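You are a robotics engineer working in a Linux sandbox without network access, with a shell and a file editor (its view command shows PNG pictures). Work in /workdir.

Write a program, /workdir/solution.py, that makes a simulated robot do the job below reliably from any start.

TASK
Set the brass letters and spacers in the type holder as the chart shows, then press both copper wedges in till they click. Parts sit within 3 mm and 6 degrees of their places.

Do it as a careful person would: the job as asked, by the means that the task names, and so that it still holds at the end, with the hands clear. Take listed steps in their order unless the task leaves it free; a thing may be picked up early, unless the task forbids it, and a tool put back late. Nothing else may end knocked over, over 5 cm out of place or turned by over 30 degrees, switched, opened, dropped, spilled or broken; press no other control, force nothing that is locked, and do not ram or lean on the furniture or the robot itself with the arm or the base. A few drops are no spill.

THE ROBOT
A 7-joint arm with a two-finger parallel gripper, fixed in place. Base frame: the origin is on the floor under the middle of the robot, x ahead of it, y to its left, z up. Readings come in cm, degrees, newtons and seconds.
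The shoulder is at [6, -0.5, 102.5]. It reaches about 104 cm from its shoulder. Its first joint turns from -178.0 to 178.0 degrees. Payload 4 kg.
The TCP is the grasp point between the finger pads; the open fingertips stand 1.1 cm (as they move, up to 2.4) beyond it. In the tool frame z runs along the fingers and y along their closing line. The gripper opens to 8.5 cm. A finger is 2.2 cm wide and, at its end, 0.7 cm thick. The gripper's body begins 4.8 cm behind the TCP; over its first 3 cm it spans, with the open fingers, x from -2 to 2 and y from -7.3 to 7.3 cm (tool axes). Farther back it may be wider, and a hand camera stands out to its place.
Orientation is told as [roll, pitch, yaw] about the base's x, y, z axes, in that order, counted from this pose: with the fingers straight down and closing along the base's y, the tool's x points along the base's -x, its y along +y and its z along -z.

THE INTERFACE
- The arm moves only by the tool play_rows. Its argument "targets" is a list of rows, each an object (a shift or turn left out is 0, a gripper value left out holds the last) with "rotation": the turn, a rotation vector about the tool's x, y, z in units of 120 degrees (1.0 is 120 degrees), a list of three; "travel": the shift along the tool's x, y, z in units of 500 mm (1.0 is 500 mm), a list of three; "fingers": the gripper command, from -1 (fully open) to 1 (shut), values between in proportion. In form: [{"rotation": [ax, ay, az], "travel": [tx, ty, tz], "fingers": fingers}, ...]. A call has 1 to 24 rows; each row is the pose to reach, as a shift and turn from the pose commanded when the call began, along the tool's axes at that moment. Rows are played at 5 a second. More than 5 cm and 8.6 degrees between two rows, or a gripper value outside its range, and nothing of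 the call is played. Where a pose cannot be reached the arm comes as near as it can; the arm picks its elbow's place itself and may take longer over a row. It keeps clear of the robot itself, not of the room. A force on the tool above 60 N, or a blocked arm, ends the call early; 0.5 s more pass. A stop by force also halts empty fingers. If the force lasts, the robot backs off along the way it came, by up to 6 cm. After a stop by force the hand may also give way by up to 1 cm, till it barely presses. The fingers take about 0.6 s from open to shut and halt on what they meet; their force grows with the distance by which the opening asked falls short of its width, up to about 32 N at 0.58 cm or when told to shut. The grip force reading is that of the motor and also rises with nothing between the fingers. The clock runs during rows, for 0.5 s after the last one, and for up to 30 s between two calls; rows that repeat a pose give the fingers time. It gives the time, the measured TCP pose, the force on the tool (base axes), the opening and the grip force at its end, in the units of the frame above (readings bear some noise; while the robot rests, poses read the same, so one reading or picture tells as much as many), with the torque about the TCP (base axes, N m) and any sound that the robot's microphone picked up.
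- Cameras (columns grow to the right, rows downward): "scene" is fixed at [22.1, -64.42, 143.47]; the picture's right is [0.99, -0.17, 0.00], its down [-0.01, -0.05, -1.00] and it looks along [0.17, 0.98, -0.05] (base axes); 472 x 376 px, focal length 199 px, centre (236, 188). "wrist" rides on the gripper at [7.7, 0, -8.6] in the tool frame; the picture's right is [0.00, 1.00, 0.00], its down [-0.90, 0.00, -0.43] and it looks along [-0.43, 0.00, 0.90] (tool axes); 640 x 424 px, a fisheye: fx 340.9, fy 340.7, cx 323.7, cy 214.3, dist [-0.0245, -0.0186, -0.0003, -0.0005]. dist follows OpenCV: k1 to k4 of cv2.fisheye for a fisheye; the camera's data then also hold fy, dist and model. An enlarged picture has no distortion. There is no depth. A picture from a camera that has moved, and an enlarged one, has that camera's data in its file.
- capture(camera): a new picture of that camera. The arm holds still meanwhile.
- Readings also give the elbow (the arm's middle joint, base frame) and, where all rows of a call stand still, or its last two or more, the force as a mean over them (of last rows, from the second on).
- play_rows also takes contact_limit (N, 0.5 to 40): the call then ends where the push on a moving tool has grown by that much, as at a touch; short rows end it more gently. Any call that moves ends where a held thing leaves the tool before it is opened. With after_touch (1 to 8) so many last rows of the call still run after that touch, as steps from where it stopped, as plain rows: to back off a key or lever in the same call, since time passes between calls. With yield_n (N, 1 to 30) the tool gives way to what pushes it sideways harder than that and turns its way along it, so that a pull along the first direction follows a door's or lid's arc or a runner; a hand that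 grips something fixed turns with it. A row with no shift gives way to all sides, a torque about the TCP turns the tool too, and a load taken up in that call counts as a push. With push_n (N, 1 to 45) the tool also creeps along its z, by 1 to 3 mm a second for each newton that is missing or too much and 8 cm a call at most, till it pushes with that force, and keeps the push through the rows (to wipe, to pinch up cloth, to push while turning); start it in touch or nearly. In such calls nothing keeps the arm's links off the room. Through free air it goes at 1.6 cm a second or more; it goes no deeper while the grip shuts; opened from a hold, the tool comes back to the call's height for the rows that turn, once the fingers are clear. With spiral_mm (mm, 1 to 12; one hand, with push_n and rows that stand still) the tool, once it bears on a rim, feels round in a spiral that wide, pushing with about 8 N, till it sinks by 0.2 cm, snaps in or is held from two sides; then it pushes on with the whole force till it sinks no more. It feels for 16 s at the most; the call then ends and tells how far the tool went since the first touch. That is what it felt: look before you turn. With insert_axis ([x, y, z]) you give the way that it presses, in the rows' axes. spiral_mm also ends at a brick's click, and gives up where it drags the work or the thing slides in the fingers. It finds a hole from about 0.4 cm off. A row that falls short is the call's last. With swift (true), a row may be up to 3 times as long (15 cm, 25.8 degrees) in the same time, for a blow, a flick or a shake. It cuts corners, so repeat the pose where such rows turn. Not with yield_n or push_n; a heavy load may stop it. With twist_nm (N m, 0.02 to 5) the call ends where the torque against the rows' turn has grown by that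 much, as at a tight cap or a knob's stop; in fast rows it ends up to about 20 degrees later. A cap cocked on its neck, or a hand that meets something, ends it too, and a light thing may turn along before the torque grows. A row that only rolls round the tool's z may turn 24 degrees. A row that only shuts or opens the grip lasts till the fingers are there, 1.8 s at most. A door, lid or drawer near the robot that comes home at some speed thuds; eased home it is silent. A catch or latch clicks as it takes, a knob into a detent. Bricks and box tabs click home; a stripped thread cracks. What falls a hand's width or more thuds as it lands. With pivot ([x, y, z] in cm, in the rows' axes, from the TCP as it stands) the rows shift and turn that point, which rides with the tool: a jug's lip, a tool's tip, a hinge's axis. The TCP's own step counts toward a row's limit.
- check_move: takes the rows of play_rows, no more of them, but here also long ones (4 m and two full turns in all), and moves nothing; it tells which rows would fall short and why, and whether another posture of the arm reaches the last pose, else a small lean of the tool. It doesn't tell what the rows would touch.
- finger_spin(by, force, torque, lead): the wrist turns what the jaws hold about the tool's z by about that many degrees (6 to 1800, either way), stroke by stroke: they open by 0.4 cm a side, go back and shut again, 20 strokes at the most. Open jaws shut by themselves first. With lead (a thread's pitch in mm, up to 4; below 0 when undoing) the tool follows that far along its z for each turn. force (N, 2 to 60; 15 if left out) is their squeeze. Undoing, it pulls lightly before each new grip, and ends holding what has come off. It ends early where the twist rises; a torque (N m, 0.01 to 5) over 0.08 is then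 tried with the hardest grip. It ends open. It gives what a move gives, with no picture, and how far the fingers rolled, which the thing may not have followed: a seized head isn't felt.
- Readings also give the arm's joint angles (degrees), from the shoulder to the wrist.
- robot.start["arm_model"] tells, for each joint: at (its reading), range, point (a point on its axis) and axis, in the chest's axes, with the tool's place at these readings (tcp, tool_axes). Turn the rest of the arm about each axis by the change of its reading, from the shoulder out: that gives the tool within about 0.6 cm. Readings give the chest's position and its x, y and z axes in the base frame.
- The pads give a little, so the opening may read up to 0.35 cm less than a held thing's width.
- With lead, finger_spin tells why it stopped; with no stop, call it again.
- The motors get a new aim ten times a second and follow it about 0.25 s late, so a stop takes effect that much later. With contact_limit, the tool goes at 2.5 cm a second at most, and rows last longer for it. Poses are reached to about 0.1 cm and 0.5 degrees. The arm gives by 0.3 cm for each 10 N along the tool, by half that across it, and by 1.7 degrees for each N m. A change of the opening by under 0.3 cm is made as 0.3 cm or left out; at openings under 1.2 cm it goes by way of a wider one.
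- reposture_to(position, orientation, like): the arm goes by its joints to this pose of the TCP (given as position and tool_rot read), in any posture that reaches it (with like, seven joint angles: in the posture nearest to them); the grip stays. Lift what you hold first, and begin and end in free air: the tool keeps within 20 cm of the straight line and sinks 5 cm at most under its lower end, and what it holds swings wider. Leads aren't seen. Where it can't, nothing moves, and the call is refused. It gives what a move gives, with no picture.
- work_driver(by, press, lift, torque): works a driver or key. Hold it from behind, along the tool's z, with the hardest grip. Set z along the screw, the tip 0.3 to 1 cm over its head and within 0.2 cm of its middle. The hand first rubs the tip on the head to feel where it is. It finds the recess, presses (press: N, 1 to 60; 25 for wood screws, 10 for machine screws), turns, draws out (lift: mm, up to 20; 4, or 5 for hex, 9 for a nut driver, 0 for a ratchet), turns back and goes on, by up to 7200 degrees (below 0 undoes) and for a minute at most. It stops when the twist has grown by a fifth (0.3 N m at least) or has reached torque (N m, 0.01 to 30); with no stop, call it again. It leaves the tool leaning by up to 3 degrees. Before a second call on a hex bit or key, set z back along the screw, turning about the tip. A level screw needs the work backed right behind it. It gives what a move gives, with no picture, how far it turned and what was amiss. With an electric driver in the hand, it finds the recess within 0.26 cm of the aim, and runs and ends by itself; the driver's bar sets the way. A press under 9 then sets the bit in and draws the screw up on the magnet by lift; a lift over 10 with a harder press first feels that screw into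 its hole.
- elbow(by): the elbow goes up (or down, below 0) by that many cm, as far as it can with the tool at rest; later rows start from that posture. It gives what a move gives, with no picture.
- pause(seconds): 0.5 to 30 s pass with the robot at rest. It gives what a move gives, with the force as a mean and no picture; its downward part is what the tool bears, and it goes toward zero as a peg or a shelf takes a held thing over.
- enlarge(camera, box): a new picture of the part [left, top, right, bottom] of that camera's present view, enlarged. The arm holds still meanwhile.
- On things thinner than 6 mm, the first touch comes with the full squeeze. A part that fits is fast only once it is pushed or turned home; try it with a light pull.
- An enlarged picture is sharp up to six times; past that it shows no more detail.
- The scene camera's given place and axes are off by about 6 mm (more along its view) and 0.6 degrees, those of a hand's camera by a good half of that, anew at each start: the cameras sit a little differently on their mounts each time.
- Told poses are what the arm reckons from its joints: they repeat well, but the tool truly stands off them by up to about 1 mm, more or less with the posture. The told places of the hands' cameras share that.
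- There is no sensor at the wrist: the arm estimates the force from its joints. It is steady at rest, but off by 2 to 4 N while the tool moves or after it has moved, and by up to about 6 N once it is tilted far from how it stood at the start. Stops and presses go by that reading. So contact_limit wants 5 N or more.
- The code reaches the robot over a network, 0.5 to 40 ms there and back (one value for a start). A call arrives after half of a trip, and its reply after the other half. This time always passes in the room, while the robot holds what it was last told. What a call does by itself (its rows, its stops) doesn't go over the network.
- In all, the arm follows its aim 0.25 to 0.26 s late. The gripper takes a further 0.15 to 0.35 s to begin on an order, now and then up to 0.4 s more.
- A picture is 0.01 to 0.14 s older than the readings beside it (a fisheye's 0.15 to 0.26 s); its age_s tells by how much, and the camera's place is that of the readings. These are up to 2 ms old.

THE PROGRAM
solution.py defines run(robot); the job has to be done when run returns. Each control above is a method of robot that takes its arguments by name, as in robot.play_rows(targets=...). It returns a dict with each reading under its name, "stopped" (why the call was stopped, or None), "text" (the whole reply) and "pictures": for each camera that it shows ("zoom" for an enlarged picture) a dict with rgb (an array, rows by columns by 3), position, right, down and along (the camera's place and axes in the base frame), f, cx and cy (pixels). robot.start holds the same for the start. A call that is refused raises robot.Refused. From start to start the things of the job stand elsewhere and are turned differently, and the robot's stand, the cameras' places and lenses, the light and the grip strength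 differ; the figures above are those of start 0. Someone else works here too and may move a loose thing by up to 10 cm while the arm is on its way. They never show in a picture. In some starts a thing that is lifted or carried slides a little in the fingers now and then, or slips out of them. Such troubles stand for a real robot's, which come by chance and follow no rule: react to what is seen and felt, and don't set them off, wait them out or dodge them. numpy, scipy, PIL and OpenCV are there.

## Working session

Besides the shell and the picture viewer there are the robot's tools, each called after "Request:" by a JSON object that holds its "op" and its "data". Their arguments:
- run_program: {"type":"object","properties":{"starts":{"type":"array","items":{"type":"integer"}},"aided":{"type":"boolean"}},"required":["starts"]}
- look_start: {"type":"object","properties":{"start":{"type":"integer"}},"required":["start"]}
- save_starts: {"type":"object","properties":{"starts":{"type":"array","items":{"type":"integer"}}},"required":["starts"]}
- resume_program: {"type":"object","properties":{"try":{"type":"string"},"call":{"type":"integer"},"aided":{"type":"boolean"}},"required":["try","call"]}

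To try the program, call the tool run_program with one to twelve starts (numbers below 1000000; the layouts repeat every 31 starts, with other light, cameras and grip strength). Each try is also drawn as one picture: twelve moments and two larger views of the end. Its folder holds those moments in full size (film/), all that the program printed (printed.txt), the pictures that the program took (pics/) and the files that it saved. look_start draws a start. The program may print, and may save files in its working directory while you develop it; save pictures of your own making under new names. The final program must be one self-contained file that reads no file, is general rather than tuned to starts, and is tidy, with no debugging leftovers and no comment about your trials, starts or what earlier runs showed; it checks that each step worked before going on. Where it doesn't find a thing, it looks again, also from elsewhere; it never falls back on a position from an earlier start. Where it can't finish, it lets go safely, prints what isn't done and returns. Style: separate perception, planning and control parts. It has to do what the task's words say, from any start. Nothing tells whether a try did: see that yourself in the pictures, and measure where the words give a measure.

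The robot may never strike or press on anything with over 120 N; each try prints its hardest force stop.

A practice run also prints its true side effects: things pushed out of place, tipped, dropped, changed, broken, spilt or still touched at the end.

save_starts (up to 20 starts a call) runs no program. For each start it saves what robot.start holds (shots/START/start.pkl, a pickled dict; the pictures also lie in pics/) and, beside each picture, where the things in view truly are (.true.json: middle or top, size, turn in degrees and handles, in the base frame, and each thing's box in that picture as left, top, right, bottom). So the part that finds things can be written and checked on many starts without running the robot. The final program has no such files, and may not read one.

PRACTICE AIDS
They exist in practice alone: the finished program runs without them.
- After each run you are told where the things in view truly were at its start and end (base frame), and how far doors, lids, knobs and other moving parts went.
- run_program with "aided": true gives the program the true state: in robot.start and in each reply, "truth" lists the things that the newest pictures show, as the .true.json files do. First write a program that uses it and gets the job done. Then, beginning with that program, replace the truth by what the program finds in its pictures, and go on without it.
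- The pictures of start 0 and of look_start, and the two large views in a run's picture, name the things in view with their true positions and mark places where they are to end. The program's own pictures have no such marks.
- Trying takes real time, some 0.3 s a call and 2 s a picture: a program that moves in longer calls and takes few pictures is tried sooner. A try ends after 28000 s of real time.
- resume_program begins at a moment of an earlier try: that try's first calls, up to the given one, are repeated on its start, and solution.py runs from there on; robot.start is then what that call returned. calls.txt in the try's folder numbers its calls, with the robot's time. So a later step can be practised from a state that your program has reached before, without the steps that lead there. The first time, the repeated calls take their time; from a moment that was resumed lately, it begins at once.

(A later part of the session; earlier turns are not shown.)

View /workdir/tmp/sc.png

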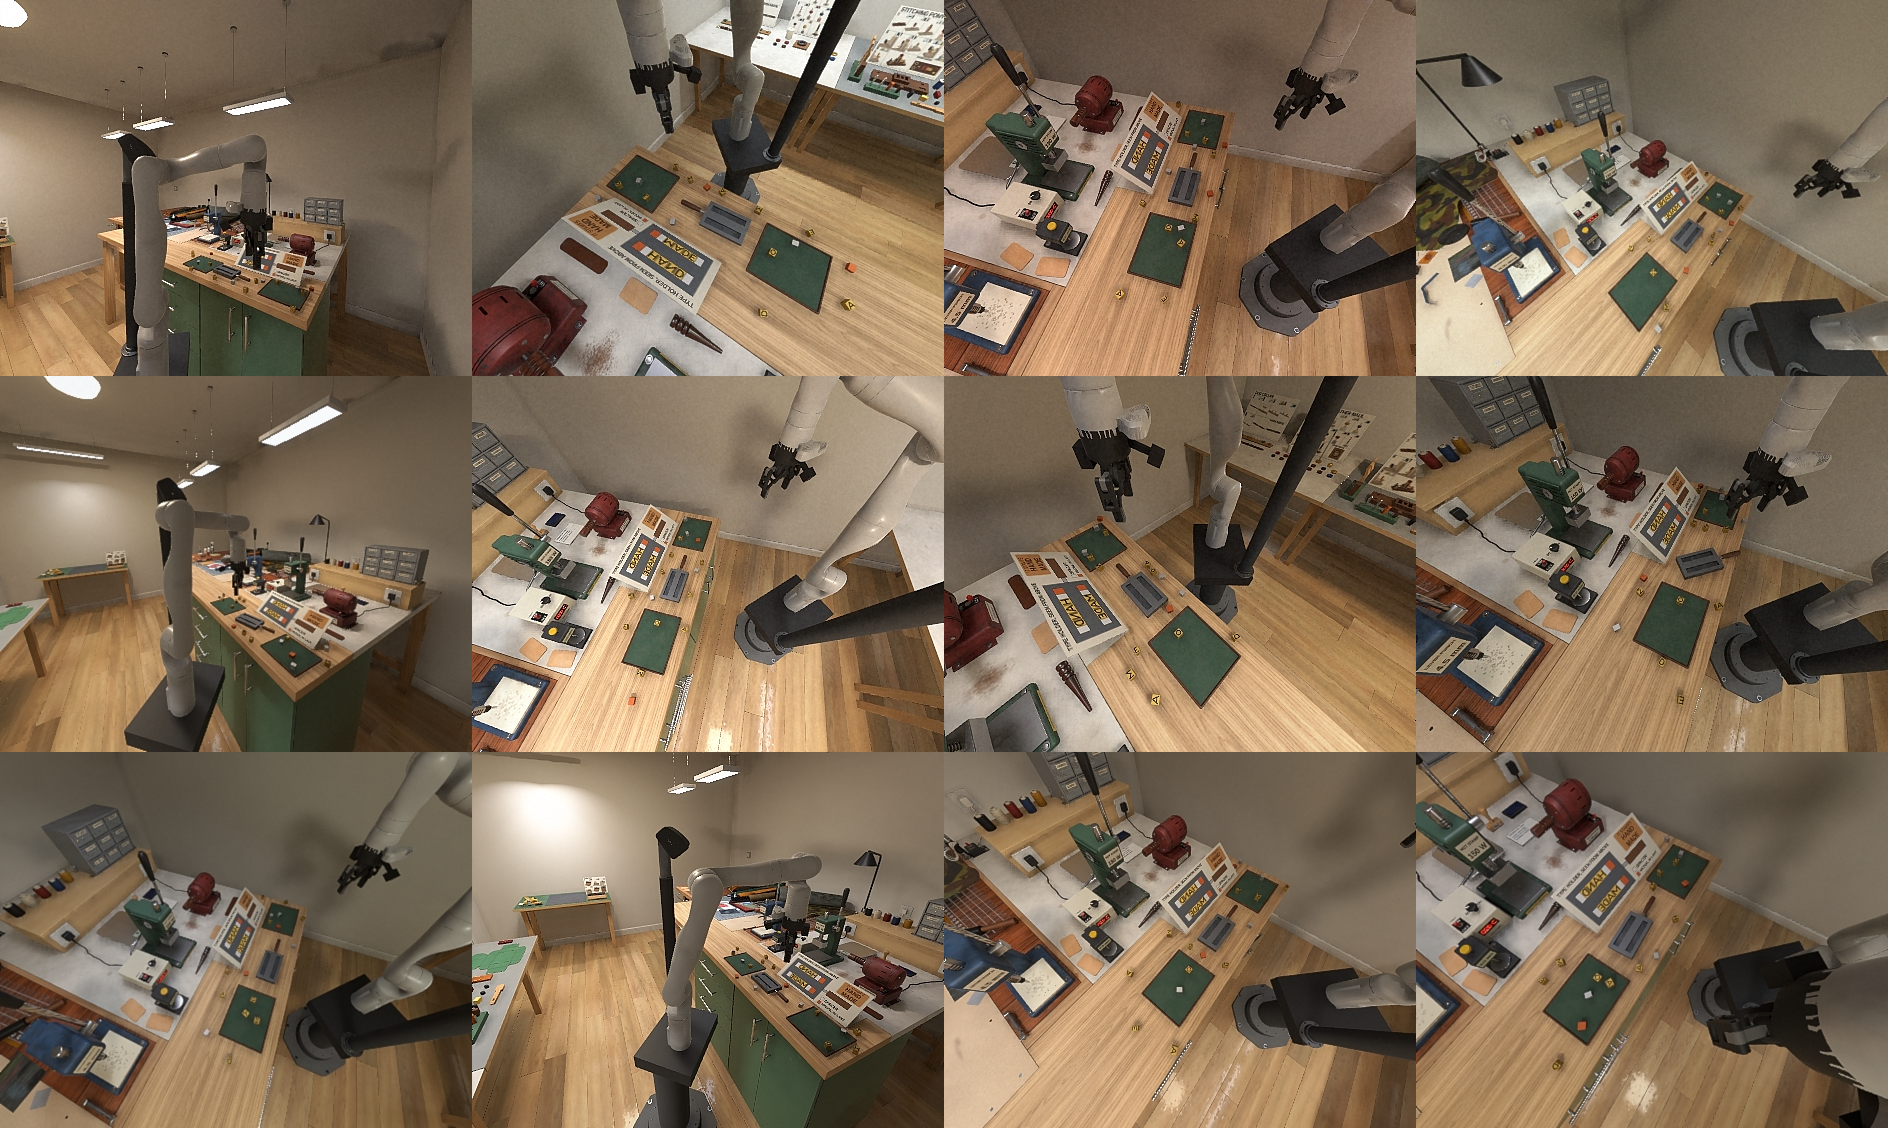

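View /workdir/tmp/wr.png

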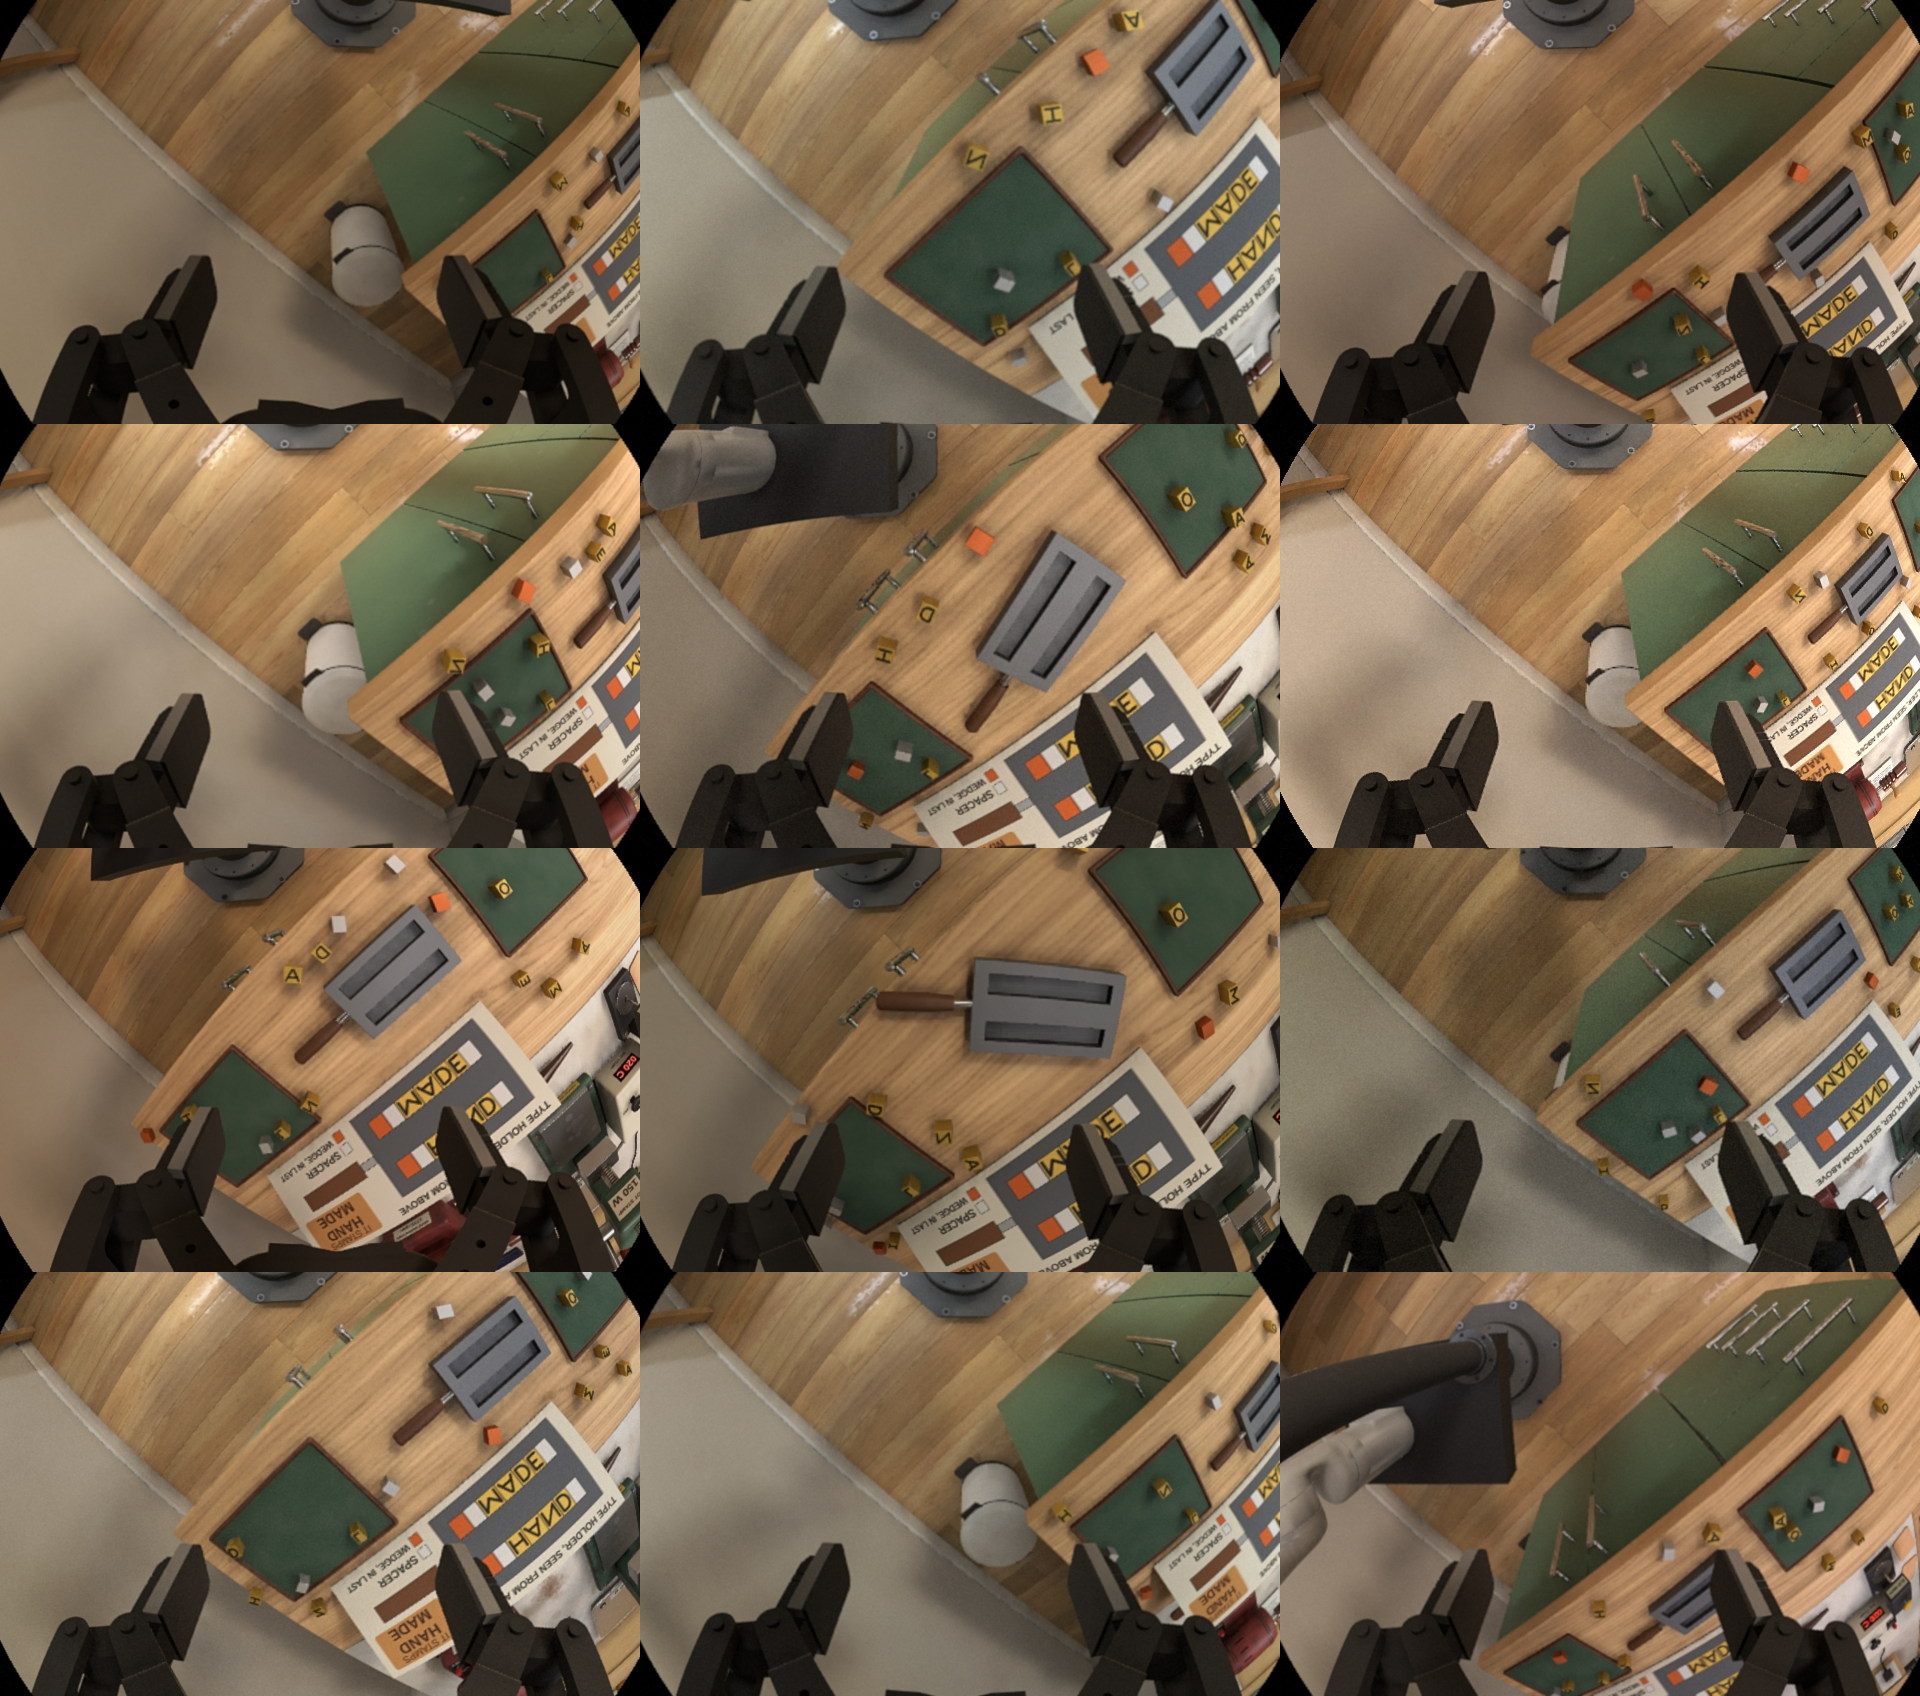

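```bash
cd /workdir; mkdir -p dev; cat > dev/base0.py <<'EOF'
import numpy as np, pickle, json
from scipy.spatial.transform import Rotation as Rot
R0=np.diag([-1.,1,-1])
def rpy(r,p,y): return Rot.from_euler('xyz',[r,p,y],degrees=True).as_matrix()@R0
def ori(yaw,tilt=0.,roll=0.):
    return Rot.from_euler('z',yaw,degrees=True).as_matrix()@R0@Rot.from_euler('y',tilt,degrees=True).as_matrix()@Rot.from_euler('x',roll,degrees=True).as_matrix()
class Arm:
    def __init__(s,robot):
        s.r=robot; s.last=robot.start; s.sync(); s.g=-1; s.log=[]
    def sync(s):
        s.p=np.array(s.last['position'],float); s.R=rpy(*s.last['tool_rot'])
    def play(s,poses,**kw):
        rows=[]
        for p,R,g in poses:
            rows.append(dict(travel=(s.R.T@(p-s.p)/50).tolist(),rotation=(Rot.from_matrix(s.R.T@R).as_rotvec(degrees=True)/120).tolist(),fingers=float(g)))
        s.last=s.r.play_rows(targets=rows,**kw)
        s.g=poses[-1][2]
        if s.last['stopped']: print('STOP',s.last['text']); s.sync()
        else: s.p,s.R=poses[-1][0].copy(),poses[-1][1].copy()
        return s.last
    def move(s,p=None,R=None,g=None,step=3.,astep=8.,hold=0,**kw):
        p=s.p.copy() if p is None else np.array(p,float); R=s.R if R is None else R; g=s.g if g is None else g
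        rv=Rot.from_matrix(s.R.T@R).as_rotvec()
        n=int(max(1,np.ceil(np.linalg.norm(p-s.p)/step),np.ceil(np.degrees(np.linalg.norm(rv))/astep)))
        ps=[(s.p+(p-s.p)*k/n,s.R@Rot.from_rotvec(rv*k/n).as_matrix(),g) for k in range(1,n+1)]
        ps+=[ps[-1]]*hold
        for i in range(0,len(ps),24):
            r=s.play(ps[i:i+24],**kw)
            if r['stopped']: break
        return r
    def show(s,tag=''):
        r=s.last; print(tag,'t',r['time'],'cmd',s.p.round(2),'pos',r['position'],r['tool_rot'],'F',r['force'],'w',r['width'],r['finger_force'],'q',r['joint angles'],r['stopped'],list(r.get('pictures',{}).keys()))
def uv(u,v,z): return np.array([(u+v)/2**.5,(v-u)/2**.5,z])
CAM=np.array([7.7,0,-8.6]); AL=np.array([-0.4322,0,0.9018])
def look(a,target,dist,R):
    a.move(np.array(target)-R@AL*dist-R@CAM,R)
EOF
cat dev/base0.py > solution.py; cat >> solution.py <<'EOF'
def run(robot):
    a=Arm(robot)
    for t in robot.start['truth']: print(t)
    a.move([40,25,116],ori(30),hold=1); a.show()
    print(a.last['text']); print(a.last.keys())
    look(a,[54,41,94],30,ori(35,-10)); a.show('chart')
    r=robot.capture(camera='wrist'); print(r['text']); print(r.keys())
    for t in r['truth']: print(t)
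    r=robot.enlarge(camera='wrist',box=[120,60,520,330]); print(r['text']); print({k:(v.shape if k=='rgb' else v) for k,v in r['pictures']['zoom'].items()})
    a.move([35,35,112],ori(30))
    look(a,[32.7,45.5,90],22,ori(30)); a.show('holder')
    r=robot.capture(camera='wrist')
    r=robot.enlarge(camera='wrist',box=[160,100,480,312])
    look(a,[31.7,34.9,89.3],17,ori(30)); a.show('wedge')
    r=robot.capture(camera='wrist')
    r=robot.enlarge(camera='wrist',box=[270,180,376,250]);print({k:(v.shape if k=='rgb' else v) for k,v in r['pictures']['zoom'].items()})
    look(a,[31.7,34.9,89.3],17,ori(-60)); a.show('wedge')
    r=robot.enlarge(camera='wrist',box=[270,180,376,250])
    look(a,[31.7,34.9,89.3],17,ori(-150)); a.show('wedge')
    r=robot.enlarge(camera='wrist',box=[270,180,376,250])
    look(a,[31.7,34.9,89.3],17,ori(-240)); a.show('wedge')
    r=robot.enlarge(camera='wrist',box=[270,180,376,250])
    a.move(a.p+[0,0,10])
EOF
```

```text
(no output)
```

Request:
{"op": "run_program", "data": {"starts": [1], "aided": true}}

```text
start 1: the program ran to its end; ended at 18 s after 18 calls; force stops 0; side effects: none; picture: runs/003_start1/film.png
truly, at the start (base frame, cm): type holder middle [32.7, 45.5, 89.5], turned -42.0 degrees; spacer middle [12.1, 59.6, 90.0], turned -128.0 degrees; letter d block middle [27.2, 72.8, 89.7], turned 70.0 degrees; letter n block middle [40.6, 24.3, 89.7], turned 71.0 degrees; letter a block middle [5.8, 76.7, 89.7], turned -168.0 degrees; letter h block middle [36.6, 30.8, 89.7], turned -169.0 degrees; spacer middle [67.1, 30.3, 89.5], turned 23.0 degrees; spacer middle [53.7, 27.3, 90.0], turned 156.0 degrees; letter e block middle [5.8, 58.0, 89.7], turned -178.0 degrees; letter d block middle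 [60.3, 27.2, 90.2], turned -69.0 degrees; letter a block middle [27.2, 38.1, 89.7], turned -71.0 degrees; letter m block middle [18.1, 47.3, 89.7], turned -46.0 degrees; spacer middle [44.9, 44.2, 89.5], turned -21.0 degrees; copper wedge middle [-0.4, 69.4, 89.3], turned 38.0 degrees; copper wedge middle [31.7, 34.9, 89.3], turned -148.0 degrees; type tray middle [52.5, 27.0, 88.9], turned -45.0 degrees
truly, at the end (base frame, cm): type holder middle [32.7, 45.5, 89.5], turned -42.0 degrees; spacer middle [12.1, 59.6, 90.0], turned -128.0 degrees; letter d block middle [27.2, 72.8, 89.7], turned 70.0 degrees; letter n block middle [40.6, 24.3, 89.7], turned 71.0 degrees; letter a block middle [5.8, 76.7, 89.7], turned -168.0 degrees; letter h block middle [36.6, 30.8, 89.7], turned -169.0 degrees; spacer middle [67.1, 30.3, 89.5], turned 23.0 degrees; spacer middle [53.7, 27.3, 90.0], turned 156.0 degrees; letter e block middle [5.8, 58.0, 89.7], turned -178.0 degrees; letter d block middle [60.3, 27.2, 90.2], turned -69.0 degrees; letter a block middle [27.2, 38.1, 89.7], turned -71.0 degrees; letter m block middle [18.1, 47.3, 89.7], turned -46.0 degrees; spacer middle [44.9, 44.2, 89.5], turned -21.0 degrees; copper wedge middle [-0.4, 69.4, 89.3], turned 38.0 degrees; copper wedge middle [31.7, 34.9, 89.3], turned -148.0 degrees; letter l block middle [51.8, 34.3, 90.2], turned -49.0 degrees
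tilt': 0, 'foot_top_z': [89.0, 91.0]}
{'name': 'letter e block', 'centre': [5.8, 58.0, 89.7], 'size': [1.4, 1.8, 2.3], 'yaw': -178.0, 'tilt': 0, 'foot_top_z': [88.5, 90.8]}
{'name': 'letter d block', 'centre': [60.3, 27.2, 90.2], 'size': [1.5, 1.8, 2.3], 'yaw': -69.0, 'tilt': 0, 'foot_top_z': [89.0, 91.3]}
{'name': 'letter a block', 'centre': [27.2, 38.1, 89.7], 'size': [2.0, 1.8, 2.3], 'yaw': -71.0, 'tilt': 0, 'foot_top_z': [88.5, 90.8]}
{'name': 'letter m block', 'centre': [18.1, 47.3, 89.7], 'size': [2.1, 1.8, 2.3], 'yaw': -46.0, 'tilt': 0, 'foot_top_z': [88.5, 90.8]}
{'name': 'spacer', 'centre': [44.9, 44.2, 89.5], 'size': [1.4, 1.8, 2.0], 'yaw': -21.0, 'tilt': 0, 'foot_top_z': [88.5, 90.5]}
{'name': 'copper wedge', 'centre': [-0.4, 69.4, 89.3], 'size': [1.6, 1.8, 2.0], 'yaw': 38.0, 'tilt': 90, 'foot_top_z': [88.5, 90.1]}
{'name': 'copper wedge', 'centre': [31.7, 34.9, 89.3], 'size': [1.6, 1.8, 2.0], 'yaw': -148.0, 'tilt': 90, 'foot_top_z': [88.5, 90.1]}
{'name': 'letter l block', 'centre': [51.8, 34.3, 90.2], 'size': [1.2, 1.8, 2.3], 'yaw': -49.0, 'tilt': 0, 'foot_top_z': [89.0, 91.3]}
1.26 times; it has an f, cx and cy of its own
{'position': array([ 39.65,  30.99, 118.32]), 'right': array([-5.734e-01,  8.193e-01, -1.000e-04]), 'down': array([0.6674, 0.4671, 0.58  ]), 'along': array([ 0.4753,  0.3325, -0.8146]), 'f': 428.3, 'cx': 328.0, 'cy': 355.3, 'age_s': 0.2, 'rgb': (640, 640, 3)}
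holder t 6.3 cmd [ 31.13  44.6  101.24] pos [31.07, 44.64, 101.18] [-0.1, 0.0, 29.8] F [0.9, -1.1, 0.6] w 8.52 0.0 q [44.9, 32.1, -27.7, 72.8, 14.7, 78.6, 137.9] None []
wedge t 7.7 cmd [32.01 35.08 96.03] pos [31.98, 35.02, 96.04] [0.1, -0.1, 29.8] F [-1.1, 2.2, 0.9] w 8.52 0.2 q [32.9, 24.8, -29.2, 94.9, 13.2, 63.5, 144.2] None []
{'position': array([ 25.28,  31.2 , 104.54]), 'right': array([-0.4977,  0.8674,  0.0013]), 'down': array([0.7825, 0.4485, 0.4319]), 'along': array([ 0.374 ,  0.216 , -0.9019]), 'f': 2031.9, 'cx': 323.9, 'cy': 315.3, 'age_s': 0.226, 'rgb': (640, 640, 3)}
wedge t 10.6 cmd [31.88 34.59 96.03] pos [31.82, 34.62, 96.0] [-0.2, 0.0, -59.9] F [-2.5, 0.8, 0.3] w 8.52 0.1 q [46.9, 22.0, -8.6, 95.9, 3.6, 62.6, 63.6] None []
wedge t 13.6 cmd [31.39 34.72 96.03] pos [31.33, 34.73, 96.06] [0.0, 0.0, -150.3] F [0.1, 0.5, -0.3] w 8.52 0.0 q [61.6, 21.1, 10.9, 97.0, -4.5, 62.3, -19.7] None []
wedge t 16.5 cmd [31.52 35.21 96.03] pos [31.48, 35.2, 96.03] [-0.1, 0.1, 119.8] F [-0.6, -0.9, 0.2] w 8.52 0.1 q [76.2, 23.2, 31.3, 96.8, -13.1, 63.7, -101.3] None []
```

```bash
cd /workdir; ls runs/003_start1 runs/003_start1/pics; grep -v "^{'name" runs/003_start1/printed.txt | head -50; cat runs/003_start1/calls.txt | cut -c1-200; cat > dev/mont.py <<'EOF'
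import sys, numpy as np
from PIL import Image
def mont(ims,cols):
    h=max(i.shape[0] for i in ims);w=max(i.shape[1] for i in ims)
    rows=(len(ims)+cols-1)//cols
    M=np.zeros((rows*h,cols*w,3),np.uint8)
    for k,i in enumerate(ims):
        M[k//cols*h:k//cols*h+i.shape[0],k%cols*w:k%cols*w+i.shape[1]]=i
    return M
if __name__=='__main__':
    out,cols,sc=sys.argv[1],int(sys.argv[2]),float(sys.argv[3])
    ims=[Image.open(f).convert('RGB') for f in sys.argv[4:]]
    ims=[np.array(i.resize((int(i.width*sc),int(i.height*sc)),Image.LANCZOS)) for i in ims]
    Image.fromarray(mont(ims,cols)).save(out)
EOF
python3 dev/mont.py tmp/m.png 2 1 $(ls runs/003_start1/pics/*.png | grep -v 000_ | head -4);python3 dev/mont.py tmp/m2.png 4 0.5 $(ls runs/003_start1/pics/*.png | tail -4)
```

```text
runs/003_start1:
calls.txt
film
film.png
pics
printed.txt
solution.py

runs/003_start1/pics:
000_scene.json
000_scene.png
000_wrist.json
000_wrist.png
003_wrist.json
003_wrist.png
004_zoom.json
004_zoom.png
008_wrist.json
008_wrist.png
009_zoom.json
009_zoom.png
011_wrist.json
011_wrist.png
012_zoom.json
012_zoom.png
014_zoom.json
014_zoom.png
017_zoom.json
017_zoom.png
019_zoom.json
019_zoom.png
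 t 1.5 cmd [ 40.  25. 116.] pos [39.99, 24.97, 116.07] [-0.1, 0.1, 30.2] F [-0.4, -0.4, -0.1] w 8.52 0.1 q [18.3, 17.2, -27.0, 66.8, 7.9, 97.8, 167.0] None []
time: 1.5
position: [39.99, 24.97, 116.07]
tool_rot: [-0.1, 0.1, 30.2]
force: [-0.4, -0.4, -0.1]
ft_torque: [-0.05, -0.22, 0.02]
width: 8.52
finger_force: 0.1
joint angles: [18.3, 17.2, -27.0, 66.8, 7.9, 97.8, 167.0]
elbow: [17.81, 3.2, 142.8]
joints allow a turn about the tool's z of: [360.0, -10.0]
chest position: [-0.01, 0.01, 102.51]
chest axes: [[1.0, 0.0, 0.0], [0.0, 1.0, 0.0], [0.0, 0.0, 1.0]]
dict_keys(['stopped', 'text', 'time', 'position', 'tool_rot', 'force', 'ft_torque', 'width', 'finger_force', 'joint angles', 'elbow', "joints allow a turn about the tool's z of", 'chest position', 'chest axes', 'truth', 'pictures'])
chart t 3.2 cmd [ 47.13  36.19 111.26] pos [47.09, 36.17, 111.24] [0.0, -10.0, 35.0] F [0.4, -1.7, 1.3] w 8.52 0.0 q [26.9, 27.9, -27.9, 61.6, 15.4, 83.7, 163.7] None []
taken
dict_keys(['stopped', 'text', 'taken', 'truth', 'pictures'])
1.26 times; it has an f, cx and cy of its own
{'position': array([ 39.65,  30.99, 118.32]), 'right': array([-5.734e-01,  8.193e-01, -1.000e-04]), 'down': array([0.6674, 0.4671, 0.58  ]), 'along': array([ 0.4753,  0.3325, -0.8146]), 'f': 428.3, 'cx': 328.0, 'cy': 355.3, 'age_s': 0.2, 'rgb': (640, 640, 3)}
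holder t 6.3 cmd [ 31.13  44.6  101.24] pos [31.07, 44.64, 101.18] [-0.1, 0.0, 29.8] F [0.9, -1.1, 0.6] w 8.52 0.0 q [44.9, 32.1, -27.7, 72.8, 14.7, 78.6, 137.9] None []
wedge t 7.7 cmd [32.01 35.08 96.03] pos [31.98, 35.02, 96.04] [0.1, -0.1, 29.8] F [-1.1, 2.2, 0.9] w 8.52 0.2 q [32.9, 24.8, -29.2, 94.9, 13.2, 63.5, 144.2] None []
{'position': array([ 25.28,  31.2 , 104.54]), 'right': array([-0.4977,  0.8674,  0.0013]), 'down': array([0.7825, 0.4485, 0.4319]), 'along': array([ 0.374 ,  0.216 , -0.9019]), 'f': 2031.9, 'cx': 323.9, 'cy': 315.3, 'age_s': 0.226, 'rgb': (640, 640, 3)}
wedge t 10.6 cmd [31.88 34.59 96.03] pos [31.82, 34.62, 96.0] [-0.2, 0.0, -59.9] F [-2.5, 0.8, 0.3] w 8.52 0.1 q [46.9, 22.0, -8.6, 95.9, 3.6, 62.6, 63.6] None []
wedge t 13.6 cmd [31.39 34.72 96.03] pos [31.33, 34.73, 96.06] [0.0, 0.0, -150.3] F [0.1, 0.5, -0.3] w 8.52 0.0 q [61.6, 21.1, 10.9, 97.0, -4.5, 62.3, -19.7] None []
wedge t 16.5 cmd [31.52 35.21 96.03] pos [31.48, 35.2, 96.03] [-0.1, 0.1, 119.8] F [-0.6, -0.9, 0.2] w 8.52 0.1 q [76.2, 23.2, 31.3, 96.8, -13.1, 63.7, -101.3] None []
1 1.5 s play_rows
2 3.2 s play_rows
3 3.2 s capture
4 3.2 s enlarge
5 4.8 s play_rows
6 6.3 s play_rows
7 6.3 s capture
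8 6.3 s enlarge
9 7.7 s play_rows
10 7.7 s capture
11 7.7 s enlarge
12 10.6 s play_rows
13 10.7 s enlarge
14 13.6 s play_rows
15 13.6 s enlarge
16 16.5 s play_rows
17 16.6 s enlarge
18 17.9 s play_rows
```

View /workdir/tmp/m.png

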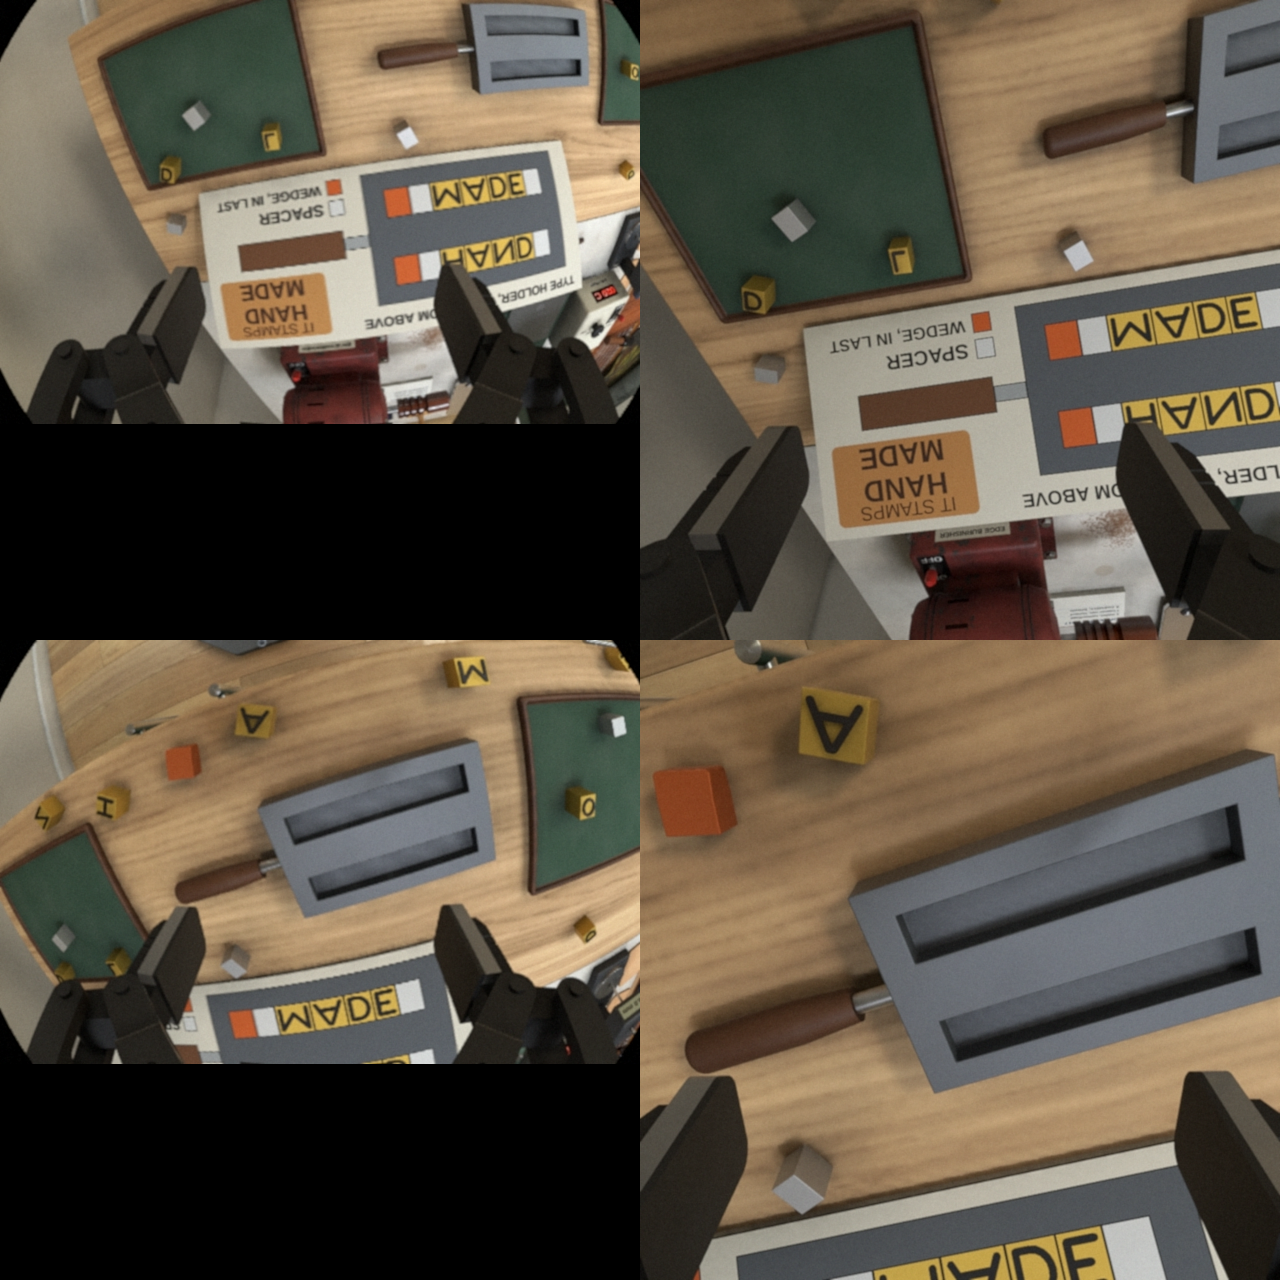

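View /workdir/tmp/m2.png

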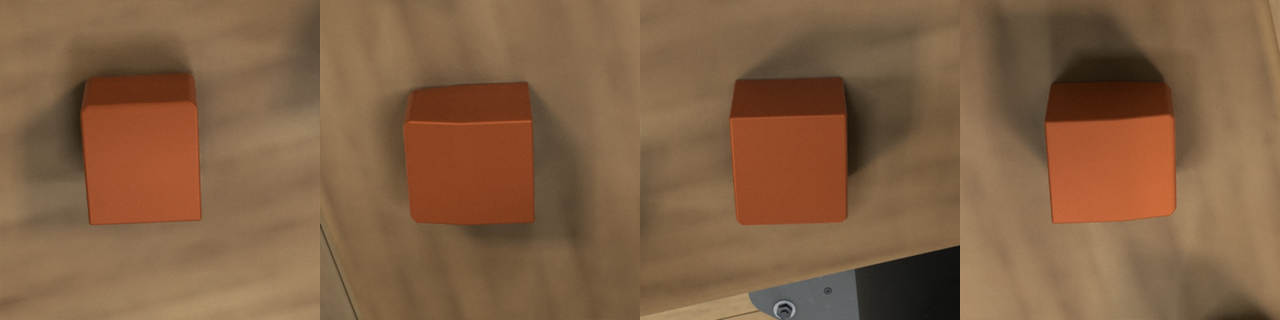

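```bash
cd /workdir; python3 -c "
from PIL import Image
import numpy as np,sys
sys.path.insert(0,'dev')
from mont import mont
ims=[]
for n in ['012','014','017','019']:
    i=Image.open(f'runs/003_start1/pics/{n}_zoom.png').convert('RGB').crop((130,120,480,480)).resize((700,720),Image.LANCZOS)
    ims.append((np.clip((np.array(i)/255.)*1.3,0,1)*255).astype(np.uint8))
Image.fromarray(mont(ims,2)).save('tmp/m.png')
"; ls runs/003_start1/film; python3 -c "
from PIL import Image
print(Image.open('/workdir/runs/003_start1/film.png').size)"
```

```text
00_0s.png
01_0s.png
02_6s.png
03_6s.png
04_6s.png
05_6s.png
06_14s.png
07_14s.png
08_14s.png
09_14s.png
10_18s.png
11_18s.png
(1280, 1000)
```

View /workdir/tmp/m.png

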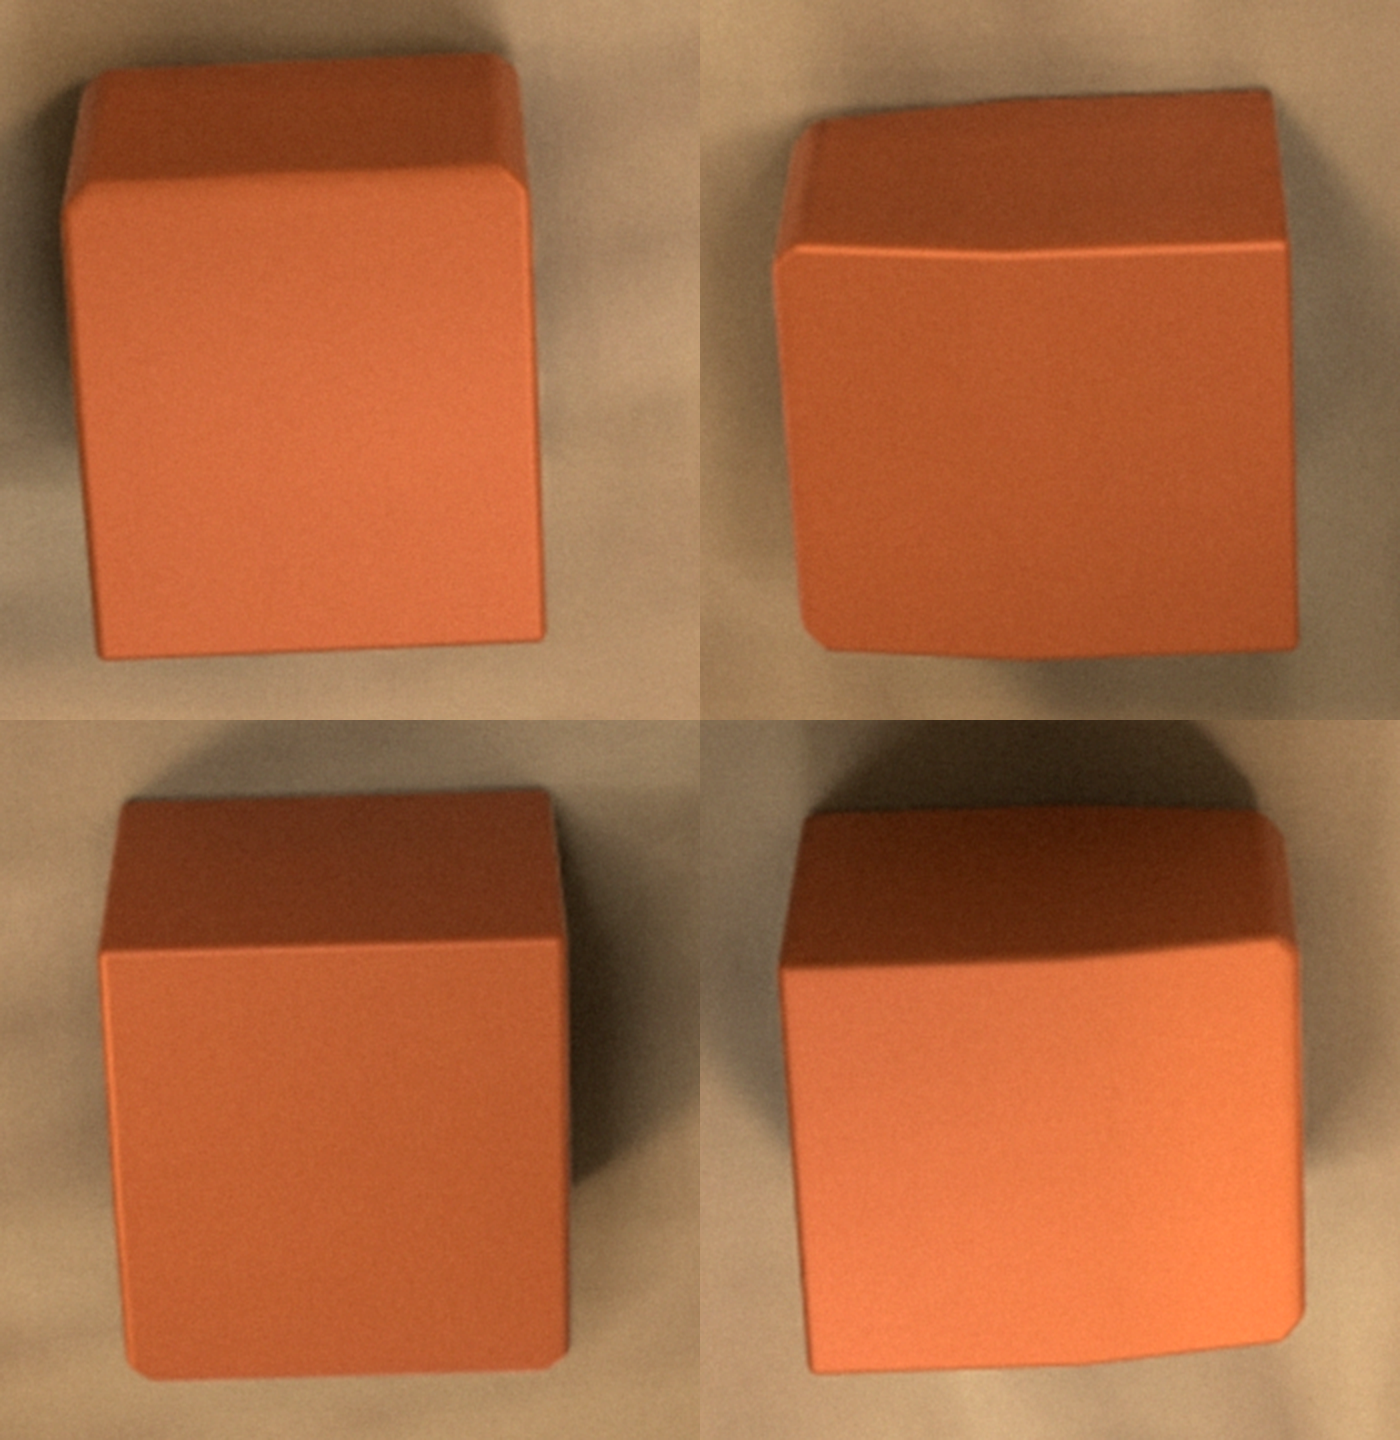

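View /workdir/runs/003_start1/film.png

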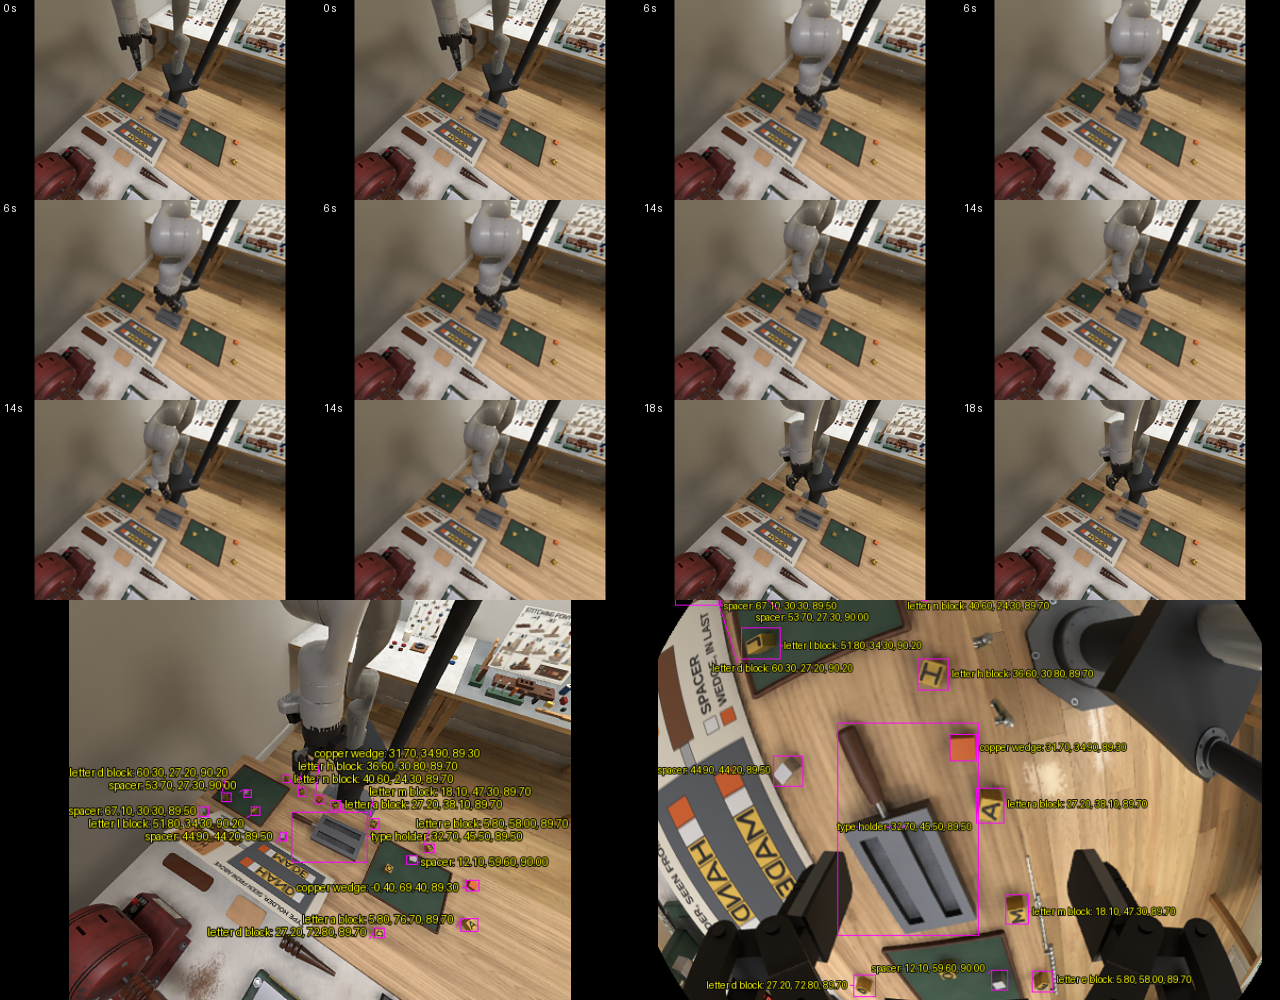

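```bash
cd /workdir; cat > dev/util.py <<'EOF'
import numpy as np, json, cv2
from PIL import Image
def load(path):
    d=json.load(open(path.replace('.png','.json')))
    d={k:(np.array(v) if isinstance(v,list) else v) for k,v in d.items()}
    d['rgb']=np.array(Image.open(path).convert('RGB'))
    return d
def project(c,P):
    q=(np.asarray(P,float)-c['position'])@np.array([c['right'],c['down'],c['along']]).T
    if c.get('model')=='fisheye':
        r=np.hypot(q[...,0],q[...,1])+1e-9; th=np.arctan2(r,q[...,2]); k=c['dist']
        td=th*(1+k[0]*th**2+k[1]*th**4+k[2]*th**6+k[3]*th**8)
        return np.stack([c['cx']+c['f']*td*q[...,0]/r,c['cy']+c['fy']*td*q[...,1]/r],-1)
    return np.stack([c['cx']+c['f']*q[...,0]/q[...,2],c['cy']+c['f']*q[...,1]/q[...,2]],-1)
def ortho(c,centre,yaw,w,h,res):
    a=np.radians(yaw); ex=np.array([np.cos(a),np.sin(a),0]); ey=np.array([-np.sin(a),np.cos(a),0])
    xs=(np.arange(int(w*res))+.5)/res-w/2; ys=-((np.arange(int(h*res))+.5)/res-h/2)
    P=np.array(centre)+xs[None,:,None]*ex+ys[:,None,None]*ey
    uv=project(c,P).astype(np.float32)
    return cv2.remap(c['rgb'],uv[...,0],uv[...,1],cv2.INTER_LINEAR)
EOF
cat dev/base0.py > solution.py; cat >> solution.py <<'EOF'
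def run(robot):
    a=Arm(robot)
    a.move([35,35,112],ori(30))
    c=np.array([32.7,45.5,90.5])+4.5*np.array([-.743,.669,0])
    for yaw in [48,-42,-132,-222]:
        look(a,c,22,ori(yaw)); a.show('holder')
        r=robot.enlarge(camera='wrist',box=[194,85,454,345])
    a.move(a.p+[0,0,8],ori(-132))
    look(a,c,17,ori(-132,-20)); a.show('holder')
    r=robot.enlarge(camera='wrist',box=[164,55,484,375])
    a.move(a.p+[0,0,8],ori(-42))
    for w in [8,6,4,3,2,1,0]:
        a.move(g=1-w/8.5*2,hold=3); a.show(w)
        r=robot.capture(camera='wrist')
    a.move(a.p+[0,0,10],ori(30))
    look(a,[49,46,94],32,ori(40,15)); a.show('chart')
    r=robot.enlarge(camera='wrist',box=[164,55,484,375])
    a.move([31.7,34.9,100],ori(-42))
    a.move([36,38,91.5],ori(-42))
    a.move([36,38,88],step=0.2,contact_limit=6); a.show('touch table')
    a.move([36,38,95],ori(-42))
    a.move([c[0],c[1],95],ori(-42))
    a.move([c[0],c[1],89],step=0.25,contact_limit=6); a.show('touch holder')
    robot.pause(seconds=1)
    a.move([c[0],c[1],100],ori(-42))
EOF
```

```text
(no output)
```

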